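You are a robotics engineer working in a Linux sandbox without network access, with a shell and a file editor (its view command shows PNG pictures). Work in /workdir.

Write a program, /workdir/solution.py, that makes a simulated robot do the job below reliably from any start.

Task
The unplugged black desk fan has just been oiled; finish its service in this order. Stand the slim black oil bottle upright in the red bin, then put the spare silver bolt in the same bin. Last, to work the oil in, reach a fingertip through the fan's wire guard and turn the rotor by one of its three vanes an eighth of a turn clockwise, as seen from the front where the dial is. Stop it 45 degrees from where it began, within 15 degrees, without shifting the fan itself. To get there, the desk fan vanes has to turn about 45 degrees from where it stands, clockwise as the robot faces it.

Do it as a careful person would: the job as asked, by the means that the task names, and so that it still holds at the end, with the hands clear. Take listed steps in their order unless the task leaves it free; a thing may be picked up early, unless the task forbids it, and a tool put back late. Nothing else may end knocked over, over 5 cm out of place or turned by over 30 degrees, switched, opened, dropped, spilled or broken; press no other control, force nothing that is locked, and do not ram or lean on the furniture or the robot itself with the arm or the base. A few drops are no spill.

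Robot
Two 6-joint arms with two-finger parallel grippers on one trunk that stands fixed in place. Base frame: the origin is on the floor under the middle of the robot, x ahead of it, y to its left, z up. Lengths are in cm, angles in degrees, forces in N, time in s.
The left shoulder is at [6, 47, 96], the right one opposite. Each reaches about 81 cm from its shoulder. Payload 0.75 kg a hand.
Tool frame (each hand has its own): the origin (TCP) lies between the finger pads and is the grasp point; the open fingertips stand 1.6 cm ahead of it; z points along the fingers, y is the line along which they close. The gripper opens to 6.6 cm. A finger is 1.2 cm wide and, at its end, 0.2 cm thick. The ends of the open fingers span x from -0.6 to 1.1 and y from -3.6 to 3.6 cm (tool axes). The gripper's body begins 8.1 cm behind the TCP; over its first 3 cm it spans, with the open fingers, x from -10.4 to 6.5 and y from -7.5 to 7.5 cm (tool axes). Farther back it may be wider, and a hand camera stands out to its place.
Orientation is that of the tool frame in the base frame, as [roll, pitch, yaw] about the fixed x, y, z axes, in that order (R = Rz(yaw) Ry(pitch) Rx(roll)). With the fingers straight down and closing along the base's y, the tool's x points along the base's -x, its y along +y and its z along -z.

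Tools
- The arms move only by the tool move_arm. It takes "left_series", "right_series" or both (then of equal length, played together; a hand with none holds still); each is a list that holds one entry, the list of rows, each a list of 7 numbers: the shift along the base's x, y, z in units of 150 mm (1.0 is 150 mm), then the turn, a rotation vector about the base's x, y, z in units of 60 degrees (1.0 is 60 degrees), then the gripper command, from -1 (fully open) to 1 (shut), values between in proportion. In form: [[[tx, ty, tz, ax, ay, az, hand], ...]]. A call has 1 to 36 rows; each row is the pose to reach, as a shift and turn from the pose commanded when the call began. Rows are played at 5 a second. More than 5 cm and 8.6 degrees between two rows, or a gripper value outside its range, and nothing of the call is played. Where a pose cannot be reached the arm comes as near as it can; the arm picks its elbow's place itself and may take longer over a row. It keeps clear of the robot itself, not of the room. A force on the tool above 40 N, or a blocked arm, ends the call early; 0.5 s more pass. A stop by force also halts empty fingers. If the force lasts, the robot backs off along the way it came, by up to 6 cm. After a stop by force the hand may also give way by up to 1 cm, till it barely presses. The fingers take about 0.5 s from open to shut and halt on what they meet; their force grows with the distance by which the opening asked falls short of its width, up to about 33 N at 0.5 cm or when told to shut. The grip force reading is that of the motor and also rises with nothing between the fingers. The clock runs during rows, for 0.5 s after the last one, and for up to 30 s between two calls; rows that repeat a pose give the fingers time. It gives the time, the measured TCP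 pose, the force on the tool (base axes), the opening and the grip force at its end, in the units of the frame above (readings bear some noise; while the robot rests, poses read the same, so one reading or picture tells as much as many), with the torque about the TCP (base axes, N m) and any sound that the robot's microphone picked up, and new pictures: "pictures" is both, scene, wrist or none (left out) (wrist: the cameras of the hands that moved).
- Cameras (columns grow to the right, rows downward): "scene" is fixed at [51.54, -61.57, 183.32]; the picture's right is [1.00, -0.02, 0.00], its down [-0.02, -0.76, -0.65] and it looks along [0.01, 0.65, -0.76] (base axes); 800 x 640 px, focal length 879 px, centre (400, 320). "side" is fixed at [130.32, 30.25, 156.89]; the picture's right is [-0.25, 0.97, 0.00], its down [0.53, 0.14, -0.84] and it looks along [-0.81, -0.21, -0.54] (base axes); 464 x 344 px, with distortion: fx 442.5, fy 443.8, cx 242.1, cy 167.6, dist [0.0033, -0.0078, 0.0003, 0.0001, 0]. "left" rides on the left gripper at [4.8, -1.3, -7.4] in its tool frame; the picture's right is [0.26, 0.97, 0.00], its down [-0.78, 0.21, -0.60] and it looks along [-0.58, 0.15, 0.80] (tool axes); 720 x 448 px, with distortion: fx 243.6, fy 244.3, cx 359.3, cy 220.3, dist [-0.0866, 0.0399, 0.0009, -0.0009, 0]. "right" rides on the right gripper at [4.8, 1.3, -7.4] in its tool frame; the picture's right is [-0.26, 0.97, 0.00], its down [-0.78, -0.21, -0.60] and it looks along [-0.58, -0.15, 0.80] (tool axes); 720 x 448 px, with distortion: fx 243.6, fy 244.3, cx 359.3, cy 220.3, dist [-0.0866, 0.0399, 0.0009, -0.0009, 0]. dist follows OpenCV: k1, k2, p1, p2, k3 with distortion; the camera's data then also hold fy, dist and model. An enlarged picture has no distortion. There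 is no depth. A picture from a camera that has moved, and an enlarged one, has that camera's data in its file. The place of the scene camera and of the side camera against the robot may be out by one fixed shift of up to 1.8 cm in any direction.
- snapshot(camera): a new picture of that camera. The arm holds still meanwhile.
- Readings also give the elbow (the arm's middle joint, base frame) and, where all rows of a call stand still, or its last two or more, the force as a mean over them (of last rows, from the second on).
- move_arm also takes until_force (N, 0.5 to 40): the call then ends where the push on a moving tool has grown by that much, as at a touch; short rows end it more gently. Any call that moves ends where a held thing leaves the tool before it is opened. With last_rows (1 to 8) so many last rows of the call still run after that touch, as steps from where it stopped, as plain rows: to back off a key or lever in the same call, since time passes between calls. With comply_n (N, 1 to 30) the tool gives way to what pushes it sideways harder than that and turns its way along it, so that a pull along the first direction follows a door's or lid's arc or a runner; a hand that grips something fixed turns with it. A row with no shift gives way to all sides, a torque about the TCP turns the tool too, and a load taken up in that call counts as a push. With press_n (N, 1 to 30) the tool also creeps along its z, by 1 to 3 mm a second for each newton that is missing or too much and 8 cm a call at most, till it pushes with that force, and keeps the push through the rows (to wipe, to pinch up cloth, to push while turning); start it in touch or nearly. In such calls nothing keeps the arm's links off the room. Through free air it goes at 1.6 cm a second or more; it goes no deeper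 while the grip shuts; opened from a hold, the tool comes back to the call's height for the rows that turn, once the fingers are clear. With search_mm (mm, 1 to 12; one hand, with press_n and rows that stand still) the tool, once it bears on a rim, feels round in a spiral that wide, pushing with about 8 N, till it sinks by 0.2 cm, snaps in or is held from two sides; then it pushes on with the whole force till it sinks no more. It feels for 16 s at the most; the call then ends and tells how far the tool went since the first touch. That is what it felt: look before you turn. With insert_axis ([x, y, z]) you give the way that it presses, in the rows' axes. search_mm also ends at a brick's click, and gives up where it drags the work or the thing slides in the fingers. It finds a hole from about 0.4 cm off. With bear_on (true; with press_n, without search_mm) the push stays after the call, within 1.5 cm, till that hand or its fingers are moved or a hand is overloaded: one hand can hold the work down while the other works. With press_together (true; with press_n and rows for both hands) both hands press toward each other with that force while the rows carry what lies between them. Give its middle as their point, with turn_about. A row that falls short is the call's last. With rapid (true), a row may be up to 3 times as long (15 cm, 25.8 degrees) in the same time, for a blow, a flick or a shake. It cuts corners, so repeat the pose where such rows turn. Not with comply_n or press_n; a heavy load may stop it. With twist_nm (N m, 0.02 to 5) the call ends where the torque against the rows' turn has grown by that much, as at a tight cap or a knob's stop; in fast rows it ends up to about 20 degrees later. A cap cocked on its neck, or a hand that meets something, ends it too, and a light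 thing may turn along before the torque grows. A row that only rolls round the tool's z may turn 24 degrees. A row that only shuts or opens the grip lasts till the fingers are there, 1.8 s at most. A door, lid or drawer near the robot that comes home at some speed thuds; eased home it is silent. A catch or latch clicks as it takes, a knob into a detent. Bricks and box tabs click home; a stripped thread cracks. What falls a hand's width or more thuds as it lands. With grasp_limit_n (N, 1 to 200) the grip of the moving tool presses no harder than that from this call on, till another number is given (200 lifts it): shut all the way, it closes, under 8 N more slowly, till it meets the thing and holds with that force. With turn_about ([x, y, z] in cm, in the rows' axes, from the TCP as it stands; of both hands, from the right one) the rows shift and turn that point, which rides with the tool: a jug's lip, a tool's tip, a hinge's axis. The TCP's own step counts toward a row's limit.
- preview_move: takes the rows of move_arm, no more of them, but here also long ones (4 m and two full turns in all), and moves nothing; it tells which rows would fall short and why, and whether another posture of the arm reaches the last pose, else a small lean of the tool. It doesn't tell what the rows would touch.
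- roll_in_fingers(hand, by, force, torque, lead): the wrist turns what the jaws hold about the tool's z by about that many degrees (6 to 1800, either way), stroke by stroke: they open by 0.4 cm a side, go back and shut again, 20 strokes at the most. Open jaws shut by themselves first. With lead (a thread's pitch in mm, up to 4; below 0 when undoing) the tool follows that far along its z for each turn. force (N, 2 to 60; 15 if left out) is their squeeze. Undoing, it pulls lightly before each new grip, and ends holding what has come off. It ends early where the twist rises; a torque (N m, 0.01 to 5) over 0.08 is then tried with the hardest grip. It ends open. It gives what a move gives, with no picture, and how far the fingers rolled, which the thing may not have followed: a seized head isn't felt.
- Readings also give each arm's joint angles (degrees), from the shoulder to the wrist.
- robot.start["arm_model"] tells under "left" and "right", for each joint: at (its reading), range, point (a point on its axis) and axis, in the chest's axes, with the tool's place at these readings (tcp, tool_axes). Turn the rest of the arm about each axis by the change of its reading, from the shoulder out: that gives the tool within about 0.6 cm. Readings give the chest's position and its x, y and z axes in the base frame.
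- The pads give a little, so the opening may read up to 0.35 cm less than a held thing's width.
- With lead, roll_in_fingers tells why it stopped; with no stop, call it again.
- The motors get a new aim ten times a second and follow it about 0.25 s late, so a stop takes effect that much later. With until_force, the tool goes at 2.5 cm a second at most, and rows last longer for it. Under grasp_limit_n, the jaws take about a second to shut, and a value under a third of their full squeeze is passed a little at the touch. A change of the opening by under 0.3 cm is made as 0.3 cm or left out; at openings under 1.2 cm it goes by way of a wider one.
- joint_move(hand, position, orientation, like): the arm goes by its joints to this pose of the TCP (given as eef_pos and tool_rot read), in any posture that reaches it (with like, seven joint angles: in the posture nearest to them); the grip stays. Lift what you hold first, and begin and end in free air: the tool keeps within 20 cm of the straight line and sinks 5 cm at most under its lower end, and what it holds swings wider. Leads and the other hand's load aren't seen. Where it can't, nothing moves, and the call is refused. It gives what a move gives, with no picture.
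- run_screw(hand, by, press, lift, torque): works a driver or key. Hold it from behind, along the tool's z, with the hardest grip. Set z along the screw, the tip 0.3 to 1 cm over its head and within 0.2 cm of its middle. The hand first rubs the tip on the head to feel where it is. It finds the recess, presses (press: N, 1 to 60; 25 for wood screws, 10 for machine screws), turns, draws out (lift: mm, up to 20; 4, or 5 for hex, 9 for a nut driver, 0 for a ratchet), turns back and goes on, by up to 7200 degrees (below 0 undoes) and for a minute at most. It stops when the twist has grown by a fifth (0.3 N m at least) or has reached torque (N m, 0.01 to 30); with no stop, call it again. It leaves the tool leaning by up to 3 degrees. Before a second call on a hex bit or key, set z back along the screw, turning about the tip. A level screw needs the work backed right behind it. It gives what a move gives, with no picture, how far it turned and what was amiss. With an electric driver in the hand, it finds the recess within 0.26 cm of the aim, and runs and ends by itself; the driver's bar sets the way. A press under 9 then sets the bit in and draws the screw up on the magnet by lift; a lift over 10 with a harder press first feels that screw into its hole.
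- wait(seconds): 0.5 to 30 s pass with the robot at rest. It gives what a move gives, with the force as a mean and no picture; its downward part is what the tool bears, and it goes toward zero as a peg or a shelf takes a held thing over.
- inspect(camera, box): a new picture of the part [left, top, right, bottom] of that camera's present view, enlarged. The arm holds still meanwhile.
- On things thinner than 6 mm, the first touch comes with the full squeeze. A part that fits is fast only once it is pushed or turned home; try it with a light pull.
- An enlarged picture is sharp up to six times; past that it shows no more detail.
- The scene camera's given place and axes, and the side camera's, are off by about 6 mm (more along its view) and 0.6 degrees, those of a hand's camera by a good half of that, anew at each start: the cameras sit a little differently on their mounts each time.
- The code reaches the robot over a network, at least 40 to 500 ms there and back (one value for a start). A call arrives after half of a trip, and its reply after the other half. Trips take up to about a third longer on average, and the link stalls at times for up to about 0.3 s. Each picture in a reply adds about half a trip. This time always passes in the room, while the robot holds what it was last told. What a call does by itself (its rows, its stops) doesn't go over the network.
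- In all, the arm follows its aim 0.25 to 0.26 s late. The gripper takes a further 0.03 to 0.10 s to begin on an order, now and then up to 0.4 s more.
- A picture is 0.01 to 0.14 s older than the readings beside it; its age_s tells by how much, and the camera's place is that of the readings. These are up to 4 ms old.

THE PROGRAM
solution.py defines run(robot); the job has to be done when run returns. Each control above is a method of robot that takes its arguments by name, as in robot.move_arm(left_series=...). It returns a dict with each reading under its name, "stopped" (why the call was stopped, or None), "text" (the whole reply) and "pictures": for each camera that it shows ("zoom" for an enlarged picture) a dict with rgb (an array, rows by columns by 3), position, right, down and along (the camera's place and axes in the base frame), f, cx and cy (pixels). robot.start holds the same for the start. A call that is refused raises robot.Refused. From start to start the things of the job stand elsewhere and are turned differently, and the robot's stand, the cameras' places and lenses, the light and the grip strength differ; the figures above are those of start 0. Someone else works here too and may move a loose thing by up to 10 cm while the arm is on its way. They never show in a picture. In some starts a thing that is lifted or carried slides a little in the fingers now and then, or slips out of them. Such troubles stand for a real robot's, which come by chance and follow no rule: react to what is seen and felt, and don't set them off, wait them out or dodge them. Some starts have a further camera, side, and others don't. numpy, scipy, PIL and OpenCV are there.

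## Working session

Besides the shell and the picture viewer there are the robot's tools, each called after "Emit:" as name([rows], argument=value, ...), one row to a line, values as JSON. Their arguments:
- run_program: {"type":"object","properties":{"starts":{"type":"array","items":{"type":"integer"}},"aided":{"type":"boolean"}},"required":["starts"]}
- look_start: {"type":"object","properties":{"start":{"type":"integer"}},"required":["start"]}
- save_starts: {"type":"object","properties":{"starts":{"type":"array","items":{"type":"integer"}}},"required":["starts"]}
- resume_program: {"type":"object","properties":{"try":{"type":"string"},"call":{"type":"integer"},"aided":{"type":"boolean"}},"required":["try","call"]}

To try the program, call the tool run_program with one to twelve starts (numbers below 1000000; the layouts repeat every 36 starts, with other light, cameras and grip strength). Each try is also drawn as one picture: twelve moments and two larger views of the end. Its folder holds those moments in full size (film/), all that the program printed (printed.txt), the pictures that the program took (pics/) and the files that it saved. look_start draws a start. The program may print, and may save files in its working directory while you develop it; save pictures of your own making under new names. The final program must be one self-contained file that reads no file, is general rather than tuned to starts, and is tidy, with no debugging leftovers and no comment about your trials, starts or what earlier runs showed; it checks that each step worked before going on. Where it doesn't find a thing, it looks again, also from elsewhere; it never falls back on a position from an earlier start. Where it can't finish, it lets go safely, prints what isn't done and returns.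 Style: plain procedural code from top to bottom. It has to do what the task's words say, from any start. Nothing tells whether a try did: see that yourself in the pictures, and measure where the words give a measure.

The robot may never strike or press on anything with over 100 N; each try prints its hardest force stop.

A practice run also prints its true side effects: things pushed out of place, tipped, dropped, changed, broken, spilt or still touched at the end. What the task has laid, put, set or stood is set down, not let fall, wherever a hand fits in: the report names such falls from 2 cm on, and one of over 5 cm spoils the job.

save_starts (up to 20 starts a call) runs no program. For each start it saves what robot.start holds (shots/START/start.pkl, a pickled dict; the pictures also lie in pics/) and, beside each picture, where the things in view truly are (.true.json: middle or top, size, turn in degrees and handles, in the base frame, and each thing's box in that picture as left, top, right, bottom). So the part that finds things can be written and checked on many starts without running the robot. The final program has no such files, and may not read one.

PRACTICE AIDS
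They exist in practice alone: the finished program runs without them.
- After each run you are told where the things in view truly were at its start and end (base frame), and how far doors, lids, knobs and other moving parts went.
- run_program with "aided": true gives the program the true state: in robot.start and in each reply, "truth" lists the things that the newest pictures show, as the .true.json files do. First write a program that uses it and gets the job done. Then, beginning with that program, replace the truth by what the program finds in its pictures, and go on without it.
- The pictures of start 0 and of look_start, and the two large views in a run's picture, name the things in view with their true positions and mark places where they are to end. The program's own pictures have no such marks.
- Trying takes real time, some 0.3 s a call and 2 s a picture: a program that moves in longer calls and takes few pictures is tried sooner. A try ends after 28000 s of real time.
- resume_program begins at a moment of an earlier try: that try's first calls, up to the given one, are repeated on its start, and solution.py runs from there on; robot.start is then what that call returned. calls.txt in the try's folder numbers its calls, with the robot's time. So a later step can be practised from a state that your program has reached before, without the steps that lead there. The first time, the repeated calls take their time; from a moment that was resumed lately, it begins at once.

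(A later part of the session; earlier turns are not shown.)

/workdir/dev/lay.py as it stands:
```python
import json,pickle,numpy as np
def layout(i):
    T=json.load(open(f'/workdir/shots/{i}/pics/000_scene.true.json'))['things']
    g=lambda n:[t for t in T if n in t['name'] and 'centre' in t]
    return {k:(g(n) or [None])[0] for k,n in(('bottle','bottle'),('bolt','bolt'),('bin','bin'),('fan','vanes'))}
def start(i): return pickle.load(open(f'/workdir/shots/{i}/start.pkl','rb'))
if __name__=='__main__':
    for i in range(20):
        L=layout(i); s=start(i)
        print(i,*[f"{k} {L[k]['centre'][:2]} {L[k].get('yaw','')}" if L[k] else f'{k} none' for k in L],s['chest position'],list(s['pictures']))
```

```bash
cd /workdir && python3 dev/lay.py | cut -c1-170; cat dev/p1.py; cat runs/019_start3/trace.txt | cut -c1-170 | head -40
```

```text
0 bottle [61.9, 5.4] 70.0 bolt [55.5, -8.7] -67.0 bin [66.0, 20.6] -60.0 fan [69.3, -15.0]  [-0.01, -0.01, 95.99] ['scene', 'right', 'left', 'side']
1 bottle [50.1, -9.5] 113.0 bolt [52.4, -19.7] 49.0 bin [55.3, 12.7] 121.0 fan [69.3, -20.0]  [0.02, -0.01, 96.0] ['scene', 'right', 'left', 'side']
2 bottle [52.6, -9.8] -23.0 bolt [55.5, -19.8] 169.0 bin [61.0, 18.0] -45.0 fan [69.3, -20.0]  [-0.01, -0.01, 96.01] ['scene', 'right', 'left', 'side']
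3 bottle [51.2, -13.0] 49.0 bolt [50.5, -21.2] 73.0 bin [56.9, 12.6] 113.0 fan [69.3, -25.0]  [-0.01, -0.0, 96.01] ['scene', 'right', 'left', 'side']
4 bottle [50.0, -13.6] 174.0 bolt [59.1, -12.5] -87.0 bin [60.6, 10.3] 118.0 fan [69.3, -15.0]  [0.02, -0.02, 96.0] ['scene', 'right', 'left', 'side']
5 bottle [56.6, -8.9] -124.0 bolt [50.4, -24.4] 161.0 bin [57.9, 5.6] 71.0 fan [69.3, -25.0]  [-0.0, -0.02, 95.99] ['scene', 'right', 'left', 'side']
6 bottle [58.5, -15.5] 109.0 bolt [56.7, -20.5] -168.0 bin [59.6, 15.6] 149.0 fan [69.3, -20.0]  [-0.01, -0.01, 96.0] ['scene', 'right', 'left', 'side']
7 bottle [51.5, -14.6] -51.0 bolt [56.4, -25.4] -31.0 bin [55.4, 8.0] -46.0 fan [69.3, -20.0]  [0.02, 0.0, 95.99] ['scene', 'right', 'left', 'side']
8 bottle [50.7, -4.8] -174.0 bolt [50.7, -24.0] 52.0 bin [60.5, 5.1] -175.0 fan [69.3, -20.0]  [0.01, -0.01, 95.98] ['scene', 'right', 'left', 'side']
9 bottle [51.5, -17.2] 123.0 bolt [58.3, -15.7] 97.0 bin [55.9, 16.0] -34.0 fan [69.3, -20.0]  [-0.0, -0.0, 96.02] ['scene', 'right', 'left', 'side']
10 bottle [57.6, -8.1] 4.0 bolt [55.8, -28.1] 89.0 bin [65.7, 13.1] 101.0 fan [69.3, -20.0]  [0.0, -0.01, 95.99] ['scene', 'right', 'left', 'side']
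11 bottle [51.4, -12.2] -6.0 bolt [57.6, -8.5] -90.0 bin [65.9, 18.8] 172.0 fan [69.3, -15.0]  [0.01, -0.0, 95.99] ['scene', 'right', 'left', 'side']
12 bottle [55.4, 0.5] 179.0 bolt [52.5, -29.7] 3.0 bin [63.1, 19.5] 169.0 fan [69.3, -20.0]  [-0.01, 0.02, 95.99] ['scene', 'right', 'left', 'side']
13 bottle [51.5, -7.0] 177.0 bolt [56.2, -14.5] -83.0 bin [61.1, 4.6] -78.0 fan [69.3, -20.0]  [-0.01, -0.0, 96.01] ['scene', 'right', 'left', 'side']
14 bottle [51.1, -1.6] 160.0 bolt [52.8, -14.4] 82.0 bin [66.0, 9.0] -87.0 fan [69.3, -20.0]  [-0.0, -0.01, 95.98] ['scene', 'right', 'left', 'side']
15 bottle [57.6, -5.5] 10.0 bolt [51.5, -17.3] 90.0 bin [63.1, 14.7] -177.0 fan [69.3, -15.0]  [-0.01, -0.01, 96.0] ['scene', 'right', 'left', 'side']
16 bottle [50.8, -6.1] 0.0 bolt [56.6, -27.2] -70.0 bin [65.1, 16.6] -29.0 fan [69.3, -20.0]  [0.0, -0.01, 96.01] ['scene', 'right', 'left', 'side']
17 bottle [57.3, -10.5] 28.0 bolt [52.1, -28.3] 162.0 bin [57.8, 10.1] 96.0 fan [69.3, -20.0]  [0.01, -0.02, 95.98] ['scene', 'right', 'left', 'side']
18 bottle [51.2, -1.3] -74.0 bolt [58.2, -8.0] 28.0 bin [59.1, 23.6] 102.0 fan [69.3, -15.0]  [-0.02, -0.01, 96.0] ['scene', 'right', 'left', 'side']
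19 bottle [57.2, -12.1] 173.0 bolt [54.0, -27.0] 117.0 bin [55.1, 14.2] 109.0 fan [69.3, -20.0]  [0.0, 0.0, 96.01] ['scene', 'right', 'left', 'side']
from env import *
def tpose(i,name):
    t=lay.layout(i)[{'foot':'fan'}.get(name,name)]; c=np.array(t['centre'],float)
    if name=='bolt': return np.r_[c[:2],85.85],about(Z,t['yaw'])@about(Y,-90)
    if name=='foot': return np.array([72,c[1],85]),np.eye(3)
    return np.r_[c[:2],91.5 if name=='bottle' else 85],about(Z,t['yaw'])
def show(v,name,pose,size=200,txt=''):
    (P,a,b),*_=SHAPES[name]; p,R=pose
    if name!='bin':
        side=unit(np.cross(R[:,2],Z if 'bolt' in name else v['position']-p)); R=np.stack([np.cross(side,R[:,2]),side,R[:,2]],-1)
    e=(v['position']-p)@R-P; w=(e*a).sum(1)*(e*b).sum(1)<0
    return label(crop(dots(bgr(v,2),v,placed(P[w],p,R),(0,255,255),2,1.5),v,p,{'bolt':4.5,'bolt in bin':4.5,'bottle':9,'bin':13,'foot':13}[name],2,size),txt)
G={'bottle':(91.5,np.eye(3),0,6000),'bolt':(86.05,LYING,90,30000),'bin':(85,np.eye(3),180,6000),'foot':(85,np.eye(3),0,3000)}
def glob_(v,name,dz,dt):
    z,R,yaw,n=G[name]
    return fit_thing(v,name,(np.array([63,-5,z]),R),(15,38,dz,yaw,dt),n)
def report(i,v,name,pose,sc):
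    p,R=tpose(i,name); k=1 if name=='bin' else 2
    return '%s %.2f d%s a%.0f'%(name,sc,pose[0]-p,np.degrees(np.arccos(np.clip(R[:,k]@pose[1][:,k],-1,1))))
if __name__=='__main__':
    ims={n:[] for n in G}
    for i in range(20):
        v=lay.start(i)['pictures']['scene']; out=[]
        for name in G:
            t=time.time(); pose,sc=glob_(v,name,.3,.3); out.append(report(i,v,name,pose,sc)); ims[name].append(show(v,name,pose,180,'%d %.2f'%(i,sc)))
        print(i,' | '.join(out),'%.1fs'%(time.time()-t))
    sheet('m',sum(ims.values(),[]),10)
[6 12s]  find bin [57.4 11.8 85. ] d[ 0.5 -0.8  0. ] yaw 114  0.55 0.62 0.59 0.53
[6 12s]  find foot [ 73.6 -26.   85. ] d[ 0.7 -1.   0. ]   0.01 0.19 0.12 0.08
[6 12s]  find bottle [ 51.6 -13.7  91.5] d[ 0.4 -0.7  0. ] yaw -1  0.04 0.32 0.16 0.33
[6 12s]  find bolt [ 51.2 -22.1  85.8] d[ 0.7 -0.9 -0.1] yaw -108  0.32 -0.05 0.19 0.29
[6 12s]  plan bottle left direct 0.88 [  2.2  65.4 -15.5  81.9  -1.4  -4.6   0.   79.4 -37.1  44.9]
[6 12s]  plan bottle right direct 0.62 [  2.1  42.  -35.6 -17.2  -2.4   4.6   0.   44.1  12.3   4.2]
[7 35s]  update bottle True [ 56.2 -11.2  94.5] d[5.  1.8 3. ] moved [4.7 2.4 3. ] bot 0.36 foo -0.01 bin 0.28
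[7 35s]  plan bottle right direct 0.91 [  2.1  54.  -38.8 -25.6  -2.5   4.9   0.   51.1  11.2  27.3]
[8 42s]  update bottle True [ 53.2 -10.1  94.1] d[2.  2.9 2.6] moved [-3.   1.2 -0.4] bot 0.31 foo -0.02 bin -0.08
[9 44s]  update bottle True [52.4 -9.8 93.9] d[1.2 3.2 2.4] moved [-0.8  0.3 -0.2] bot 0.35 foo -0.12 bin 0.07
[10 46s]  update bottle True [52.2 -9.7 93.6] d[1.  3.3 2.1] moved [-0.2  0.1 -0.3] bot 0.31 foo -0.13 bin 0.07
[13 52s]  hold [ 3. -0.  1.] ax -152  w 2.99 [51.9 -9.6 95.8] d[0.8 2.9 1.3] tilt 1
[13 52s] PICK bottle (array([ 3., -0.,  1.]), 'ax -152') w 2.99
[14 58s]  update bin True [58.  12.8 83.6] d[ 1.1  0.2 -1.4] moved [ 2.9 -3.2 -3. ] bin 0.23 foo -0.40
[14 58s]  hold [ 3. -0.  1.] ax -149  w 2.99 [52.6  1.  99.7] d[-0.1  1.8 -0.7] tilt 21
[14 58s]  plan bottle right direct 0.84 [ 1.6 48.9 -8.5 70.9 -3.   5.5  0.  57.8  0.6 -0.2]
[15 66s]  hold [ 3.1 -0.   1. ] ax -147  w 2.99 [54.6  8.2 98.1] d[-0.9  1.5 -4.9] tilt 3
[17 68s]  touch 9.75 [ 55.1   8.9 103.7] [-6.5, -7.1, -0.9]
[19 76s]  update bin True [58.1 12.6 83.1] d[ 1.2 -0.  -1.9] moved [ 0.2 -0.2 -0.5] bin 0.35 foo -0.08
[19 76s]  hold [ 2.6 -0.   1. ] ax -149  w 2.99 [53.8 -1.6 98.7] d[ 0.5  1.5 -0.3] tilt 21
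[19 76s]  plan bottle right direct 0.69 [ 2.1 56.6 -8.8 12.6 -2.2  4.8  0.  68.8 25.6 25.6]
[20 83s]  hold [ 2.8 -0.   1. ] ax -151  w 2.99 [54.   9.2 97.8] d[-0.3  2.3 -1.3] tilt 1
[22 85s]  touch 7.08 [ 54.3  10.  100. ] [16.8, 23.4, 2.5]
[23 86s]  hold [ 2.9 -0.   1.1] ax -148  w 2.99 [54.2  9.3 97.6] d[-0.5  2.3 -1.5] tilt 2
[23 86s]  plan bottle right relay 0.13 [  1.2   2.5  -0.7 125.4  58.4 -17.8   0.   45.8 -24.7  43.9]
[24 94s]  hold [ 2.9 -0.   1.1] ax -149  w 2.99 [ 58.9 -17.8  93.6] d[1.2 2.3 1. ] tilt 9
[26 97s]  touch 3.13 [ 59.2 -17.9  95.9] [0.9, 1.0, 10.0]
[30 104s] PUT bottle [ 58.7 -17.7  92.8]
[36 111s]  find bin [57.4 11.9 85. ] d[ 0.5 -0.7  0. ] yaw 114  0.55 0.63 0.59 0.51
[36 111s]  find foot [ 73.6 -25.9  85. ] d[ 0.7 -0.9  0. ]   0.01 0.19 0.12 0.04
[36 111s]  find bottle [ 57.4 -20.4  91.5] d[ 0.5 -0.9  0. ] yaw 0  0.10 0.30 -0.10 0.19
[36 111s]  find bolt [ 51.2 -22.   85.8] d[ 0.7 -0.8 -0.1] yaw -108  0.32 0.08 0.22 0.25
[36 111s]  plan bottle right direct 0.64 [  1.9  41.8 -35.9  83.2  -2.4   4.6   0.   76.2  -1.   -1.4]
[37 139s]  update bottle True [ 61.7 -18.2  94.5] d[4.8 1.3 3. ] moved [4.3 2.1 3. ] bot 0.18 foo 0.07 bin -0.01
[37 139s]  plan bottle right direct 1.20 [  1.8  54.3 -47.4  81.3  -3.1   5.4   0.   72.2   3.1  37.4]
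[38 146s]  update bottle True [ 58.7 -16.1  94.7] d[1.8 3.4 3.2] moved [-3.   2.1  0.2] bot 0.17 foo 0.01 bin -0.40
[39 148s]  update bottle True [ 58.9 -16.   94.7] d[2.  3.5 3.2] moved [ 0.1  0.1 -0. ] bot 0.18 foo -0.01 bin -0.40
[40 150s]  update bottle True [ 58.5 -16.2  94.3] d[1.6 3.3 2.8] moved [-0.4 -0.2 -0.4] bot 0.20 foo -0.01 bin -0.40
[43 156s]  hold [1.7 0.  0.7] ax -160 same w 2.91 [ 58.5 -16.1  97.1] d[1.5 3.2 2.7] tilt 1
[43 156s] PICK bottle (array([1.7, 0. , 0.7]), 'ax -160') w 2.91
```

```bash
cd /workdir && cat dev/x16.py; ls runs/020*; cat runs/020_start*/trace.txt 2>/dev/null | cut -c1-260 | head -60
```

```text
np.set_printoptions(precision=1, suppress=True, linewidth=220)
def run(robot):
    arms = {hand: make_arm(robot.start, hand) for hand in ("left", "right")}; out=[]
    world={'table':85,'foot':(np.array([72.9,-15,85]),np.eye(3)),'bottle':(np.array([61.9,5.4,91.5]),np.eye(3))}
    for h,spots in(('right',[(54,-30,0,0),(57,-19,15,150),(53,-2,35,0),(53,2,42,0)]),('left',[(52,24,5,0),(52,10,20,-150),(52,0,25,0),(52,-4,38,0)])):
        arm=arms[h]; stand_off(robot,arm,world,LOOKOUTS[h][0])
        for x,y,t,s in spots:
            p=np.array([x,y,86.5]); pose=p,aimed(arm,p,np.array(t*1.),np.array(0.),np.array(s*1.))
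            play(robot,arm,np.linspace(arm['q'],inverse(arm,*backed(pose,up=8)),20)[1:],opening=3)
            lags=[]; F=[]; hs=np.r_[8:2.3:-.8,2:-2.5:-.4]
            for hh in hs:
                ok=play(robot,arm,[inverse(arm,*backed(pose,up=hh))],learn=0)
                lags.append(arm['pose'][0][2]-p[2]-hh); F.append(arm['reply'][h+'_wrist_force'])
                if not ok or lags[-1]>1.9: break
            F=np.array(F); out.append('%s bend %.0f lag %s\n   Fz %s maxF %.0f drift %s'%(h[0],arm['q'][2]-arm['crank'],' '.join('%.0f'%(10*v) for v in lags),' '.join('%.0f'%v for v in F[:,2]),norm(F).max(),(arm['pose'][0]-p)[:2]))
            move(robot,arm,backed(pose,up=9),learn=0)
        stand_off(robot,arm,world,LOOKOUTS[h][0])
    open('trace.txt','w').write('\n'.join(out)+'\n')
runs/020_start0:
calls.txt
film
film.png
pics
printed.txt
solution.py
trace.txt

runs/020_start36:
calls.txt
film
film.png
pics
printed.txt
solution.py
trace.txt

runs/020_start72:
calls.txt
film
film.png
pics
printed.txt
solution.py
trace.txt
r bend 62 lag -1 -2 -1 -1 -2 -2 -2 -2 -2 -2 -1 -3 -2 1 5 9 13 17 21
   Fz -5 7 7 5 7 6 6 7 6 6 0 6 0 15 16 21 24 27 32 maxF 32 drift [ 0.1 -0. ]
r bend 55 lag -4 -1 3 -3 0 -0 -1 -1 -0 -0 -1 -0 2 2 5 9 13 17 21
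   Fz 3 3 2 -1 8 8 7 6 6 6 5 5 6 12 15 20 22 26 30 maxF 31 drift [ 0.  -0.2]
r bend 54 lag -1 -2 -1 -1 0 -1 -1 -1 1 -2 -1 -0 -0 2 6 10 14 18 21
   Fz -4 6 7 6 3 7 2 6 7 5 6 6 7 10 11 16 16 20 20 maxF 27 drift [0.3 0.2]
r bend 51 lag -5 -3 -2 -3 -3 -3 -3 2 5 -1 -1 3 0 1 5 9 13 17 21
   Fz 4 7 2 4 6 5 7 4 5 4 2 5 2 10 13 10 11 18 19 maxF 23 drift [0.2 0.2]
l bend 67 lag 0 -0 -1 -0 -0 -1 -0 -0 0 -0 0 -1 -0 2 6 10 14 18 21
   Fz -4 6 7 6 7 6 7 6 6 7 1 6 -1 1 16 18 18 23 30 maxF 31 drift [ 0.3 -0.1]
l bend 59 lag -4 -1 2 -3 -0 2 0 -0 -1 -0 0 -0 -0 2 5 10 13 17 21
   Fz 2 2 2 2 7 6 7 7 6 5 6 6 5 10 14 17 21 26 31 maxF 32 drift [-0.   0.1]
l bend 37 lag -2 -6 -9 -6 -6 -8 -0 -2 -0 -2 2 2 -2 2 6 10 14 18 22
   Fz -2 6 6 -0 1 4 4 7 5 4 5 3 11 8 10 18 12 14 23 maxF 39 drift [ 0.1 -0.2]
l bend 42 lag -7 -7 -2 0 -1 -2 -2 -2 0 -1 -3 -2 1 2 6 10 14 18 22
   Fz 2 1 1 0 6 7 6 6 -0 6 6 1 -1 12 12 14 16 20 21 maxF 38 drift [ 0.2 -0.3]
r bend 63 lag 1 -2 -1 -1 -1 -1 0 0 1 1 -0 -0 -1 1 5 9 13 17 21
   Fz -2 7 6 7 7 7 7 6 6 4 6 1 6 3 17 20 25 21 33 maxF 33 drift [0. 0.]
r bend 55 lag -5 -2 4 -2 -1 -1 -2 -1 0 -3 -2 0 -1 1 5 9 13 17 21
   Fz 3 3 4 7 6 5 7 6 1 6 4 -1 5 12 17 20 23 22 30 maxF 30 drift [-0.   0.1]
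r bend 55 lag -2 9 2 2 0 6 3 2 0 1 1 1 2 3 6 10 14 17 22
   Fz -4 -1 7 7 6 2 5 7 6 1 5 5 7 6 12 8 10 16 12 maxF 28 drift [0.3 0.3]
r bend 51 lag -2 -4 -3 -2 -3 -3 1 -2 -2 -3 -3 3 2 1 5 9 13 17 21
   Fz 5 6 6 6 7 4 4 5 0 6 3 5 3 11 5 8 11 17 18 maxF 28 drift [0.3 0.2]
l bend 67 lag -0 -0 -1 -1 -0 -0 -1 3 0 1 -0 -1 -2 2 5 9 13 17 21
   Fz -4 6 4 7 7 6 6 6 6 6 6 4 6 4 15 21 24 26 33 maxF 33 drift [ 0.1 -0. ]
l bend 59 lag -3 1 1 0 1 1 2 2 2 1 1 1 2 2 5 9 13 17 21
   Fz 2 2 7 6 6 6 7 6 6 6 6 6 7 7 14 18 21 25 29 maxF 30 drift [-0.  0.]
l bend 36 lag -4 -7 -9 -3 2 0 1 -4 -5 -7 -1 -1 -2 2 6 10 14 18 22
   Fz -1 6 6 -4 4 4 1 3 0 -1 -2 0 13 16 18 22 24 25 29 maxF 34 drift [ 0.1 -0.1]
l bend 42 lag -8 0 5 -2 -3 -3 -3 1 -2 0 -3 -1 4 2 6 10 14 18 22
   Fz 2 3 3 7 7 5 6 6 6 3 5 1 5 4 14 11 14 18 21 maxF 36 drift [ 0.2 -0.1]
r bend 63 lag 0 -1 -1 -0 -0 -1 -1 -1 -1 -1 -1 2 -1 1 5 9 13 17 21
   Fz -5 7 7 8 7 6 7 6 6 0 7 3 5 3 9 21 22 28 3 maxF 29 drift [-0. -0.]
r bend 56 lag -5 -4 -2 -2 -1 -2 -2 -2 -5 -3 -2 -4 -2 2 5 9 13 17 21
   Fz 3 3 8 7 6 6 6 6 -0 -1 7 5 10 3 16 19 21 25 29 maxF 31 drift [ 0.1 -0.1]
r bend 55 lag -0 -0 -1 1 0 0 0 -1 3 1 0 0 -1 2 6 9 13 17 21
   Fz -4 6 6 5 6 7 6 5 4 3 6 1 6 8 7 16 10 13 22 maxF 30 drift [0.3 0.2]
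r bend 51 lag -5 -2 4 -2 1 -1 1 0 2 -1 -1 3 -1 1 5 9 13 17 21
   Fz 0 6 5 6 3 7 3 5 3 7 2 5 4 4 6 14 17 17 15 maxF 35 drift [0.3 0.3]
l bend 67 lag -1 -1 -0 -1 -1 -1 -1 -0 -1 -1 -1 -1 -1 2 6 9 13 17 21
   Fz -4 6 8 7 6 6 6 5 6 4 6 6 5 11 18 22 26 30 33 maxF 34 drift [0.1 0.1]
l bend 58 lag -3 -2 0 -0 -1 -1 -1 -2 1 -1 -1 -3 1 2 5 9 13 17 21
   Fz 3 2 2 6 7 6 6 6 0 6 6 3 6 12 15 19 24 25 30 maxF 31 drift [-0.1  0. ]
l bend 35 lag -2 -1 -1 1 1 -2 0 -4 -5 1 -1 1 -1 3 6 10 14 18 22
   Fz -1 5 4 4 2 1 6 0 -4 -8 6 2 4 3 2 15 9 20 23 maxF 37 drift [ 0.2 -0.3]
l bend 41 lag -9 -7 -1 1 -3 -3 -3 -3 0 -3 -3 -1 -2 2 6 10 14 18 22
   Fz 2 2 2 2 7 6 7 6 -0 6 2 -1 4 8 10 13 16 18 21 maxF 37 drift [ 0.3 -0.3]
```

```bash
cd /workdir && head -5 runs/020_start0/calls.txt | cut -c1-250; grep -n -i "stop" runs/020_start*/calls.txt | cut -c1-260 | head; grep -n STOP runs/019_start*/trace.txt | cut -c1-200
```

```text
1 5.7 s move_arm
2 10.3 s move_arm
3 11.2 s move_arm
4 12.2 s move_arm
5 13.2 s move_arm
runs/019_start0/trace.txt:41:[57 177s] STOP stopped in row 1 (left hand): the force on the tool passed its limit at 40 N (the readings are from after the stop); the commanded pose is now the measured 
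```

```bash
cd /workdir && cut -c1-215 runs/015_start*/printed.txt
```

```text
cal 1.5188268411242114
  a 12 d -6.0 err [-0.12 -0.04  0.05] sc 0.50 tip [-8.4  13.93  9.98] ax 31.2 gaps [0.32 2.72] fan [ 70.09 -20.9  112.98] true [72.0, -20.0, 111.5] [1.0, 0.0, 0.0] -0.0
  a 12 d -3.0 err [-0.19 -0.09  0.03] sc 0.40 tip [-5.07 13.38 13.62] ax 30.4 gaps [1.11 0.92] fan [ 69.92 -20.97 112.93] true [72.0, -20.0, 111.5] [1.0, 0.0, 0.0] -0.0
in  a 12 d -1.5 err [ 0.13  0.02 -0.  ] sc 0.41 tip [-4.21 12.65 10.7 ] ax 29.9 gaps [0.76 0.93] fan [ 69.9  -20.9  112.88] true [72.0, -20.0, 111.5] [1.0, 0.0, 0.0] -0.0
in  a 12 d 0.0 err [0.1  0.01 0.03] sc 0.40 tip [-2.74 11.99 11.71] ax 29.6 gaps [0.66 0.51] fan [ 69.76 -20.74 112.85] true [72.0, -20.0, 111.5] [1.0, 0.0, 0.0] -0.0
in  a 12 d 1.0 err [0.07 0.01 0.02] sc 0.40 tip [-1.79 11.2  11.79] ax 31.0 gaps [0.28 0.52] fan [ 69.77 -20.9  112.91] true [72.0, -20.0, 111.5] [1.0, 0.0, 0.0] -0.0
in  a 10 d 1.8 err [ 0.12 -0.    0.04] sc 0.48 tip [-1.21 10.98  9.52] ax 30.4 gaps [0.28 0.32] fan [ 69.85 -20.87 112.86] true [72.0, -20.0, 111.5] [1.0, 0.0, 0.0] -0.0
in  a 8 d 2.5 err [0.   0.01 0.03] sc 0.42 tip [-0.42 10.42  8.74] ax 31.6 gaps [0.11 0.2 ] fan [ 69.85 -21.03 113.06] true [72.0, -20.0, 111.5] [1.0, 0.0, 0.0] -0.0
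cw  a 4 d 2.5 err [-0.31 -0.22 -0.15] sc 0.42 tip [-0.69 10.76  5.55] ax 30.1 gaps [0.24 0.18] fan [ 69.97 -21.15 113.05] true [72.0, -20.0, 111.5] [1.0, 0.0, 0.0] -0.0
cw  a 0 d 2.5 err [ 0.04 -0.11  0.02] sc 0.39 tip [-0.54 10.59  0.26] ax 30.4 gaps [0.16 0.2 ] fan [ 70.01 -21.23 112.99] true [72.0, -20.0, 111.5] [1.0, 0.0, 0.0] -0.1
cw  a -4 d 2.5 err [-0.14 -0.2  -0.09] sc 0.44 tip [-0.63 10.63 -3.37] ax 29.8 gaps [0.14 0.25] fan [ 70.02 -21.39 112.85] true [72.0, -20.0, 111.5] [1.0, 0.0, 0.0] -0.1
cw  a -8 d 2.5 err [ 0.05  0.04 -0.04] sc 0.41 tip [-0.67 10.47 -7.78] ax 30.6 gaps [0.   0.37] fan [ 70.03 -21.48 112.57] true [72.0, -20.0, 111.5] [1.0, 0.0, 0.0] 4.1
cw  a -12 d 2.5 err [0.15 0.16 0.04] sc 0.43 tip [ -0.71  10.34 -12.65] ax 30.7 gaps [-0.13  0.49] fan [ 70.11 -21.59 112.47] true [72.0, -20.0, 111.5] [1.0, 0.0, 0.0] 7.2
cw  a -16 d 2.5 err [0.18 0.18 0.06] sc 0.42 tip [ -0.77  10.41 -16.98] ax 30.6 gaps [-0.09  0.48] fan [ 70.19 -21.61 112.39] true [72.0, -20.0, 111.5] [1.0, 0.0, 0.0] 10.3
cw  a -20 d 2.5 err [-0.07  0.16  0.  ] sc 0.47 tip [ -0.68  10.38 -19.42] ax 31.1 gaps [-0.05  0.42] fan [ 70.23 -21.72 112.34] true [72.0, -20.0, 111.5] [1.0, 0.0, 0.0] 12.7
cw  a -24 d 2.5 err [-0.28  0.02 -0.05] sc 0.48 tip [ -0.69  10.57 -22.48] ax 30.3 gaps [0.08 0.31] fan [ 70.22 -21.79 112.32] true [72.0, -20.0, 111.5] [1.0, 0.0, 0.0] 15.7
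cw  a -28 d 2.5 err [-0.61 -0.07 -0.15] sc 0.51 tip [ -0.71  10.73 -24.26] ax 30.0 gaps [0.21 0.22] fan [ 70.22 -21.8  112.22] true [72.0, -20.0, 111.5] [1.0, 0.0, 0.0] 17.9
cw  a -32 d 2.5 err [-0.17  0.01  0.04] sc 0.55 tip [ -0.64  10.62 -32.31] ax 30.1 gaps [0.13 0.25] fan [ 70.24 -21.82 112.33] true [72.0, -20.0, 111.5] [1.0, 0.0, 0.0] 27.6
cw  a -36 d 2.5 err [-0.51 -0.07 -0.03] sc 0.54 tip [ -0.63  10.6  -33.3 ] ax 30.0 gaps [0.11 0.27] fan [ 70.27 -21.87 112.23] true [72.0, -20.0, 111.5] [1.0, 0.0, 0.0] 28.7
cw  a -40 d 2.5 err [-0.01  0.03  0.02] sc 0.50 tip [ -0.62  10.46 -40.12] ax 30.0 gaps [-0.01  0.37] fan [ 70.23 -21.97 112.18] true [72.0, -20.0, 111.5] [1.0, 0.0, 0.0] 36.4
cw  a -44 d 2.5 err [0.18 0.2  0.11] sc 0.55 tip [ -0.62  10.35 -44.18] ax 30.9 gaps [-0.07  0.41] fan [ 70.22 -21.97 112.11] true [72.0, -20.0, 111.5] [1.0, 0.0, 0.0] 40.4
out  a -44 d 1.8 err [ 0.32 -0.04 -0.08] sc 0.57 tip [ -1.31  10.99 -45.72] ax 30.1 gaps [0.25 0.38] fan [ 70.27 -21.99 112.06] true [72.0, -20.0, 111.5] [1.0, 0.0, 0.0] 40.4
out  a -44 d 1.0 err [0.37 0.3  0.01] sc 0.60 tip [ -2.19  11.15 -46.88] ax 30.2 gaps [0.07 0.82] fan [ 70.26 -21.98 112.07] true [72.0, -20.0, 111.5] [1.0, 0.0, 0.0] 40.4
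out  a -44 d -1.0 err [0.39 0.23 0.08] sc 0.60 tip [ -3.83  12.12 -46.06] ax 30.6 gaps [0.39 1.11] fan [ 70.34 -22.01 112.04] true [72.0, -20.0, 111.5] [1.0, 0.0, 0.0] 40.4
out  a -44 d -4.0 err [0.25 0.35 0.15] sc 0.61 tip [ -6.4   13.41 -44.49] ax 31.2 gaps [0.6  1.81] fan [ 70.46 -22.2  111.98] true [72.0, -20.0, 111.5] [1.0, 0.0, 0.0] 40.4
```

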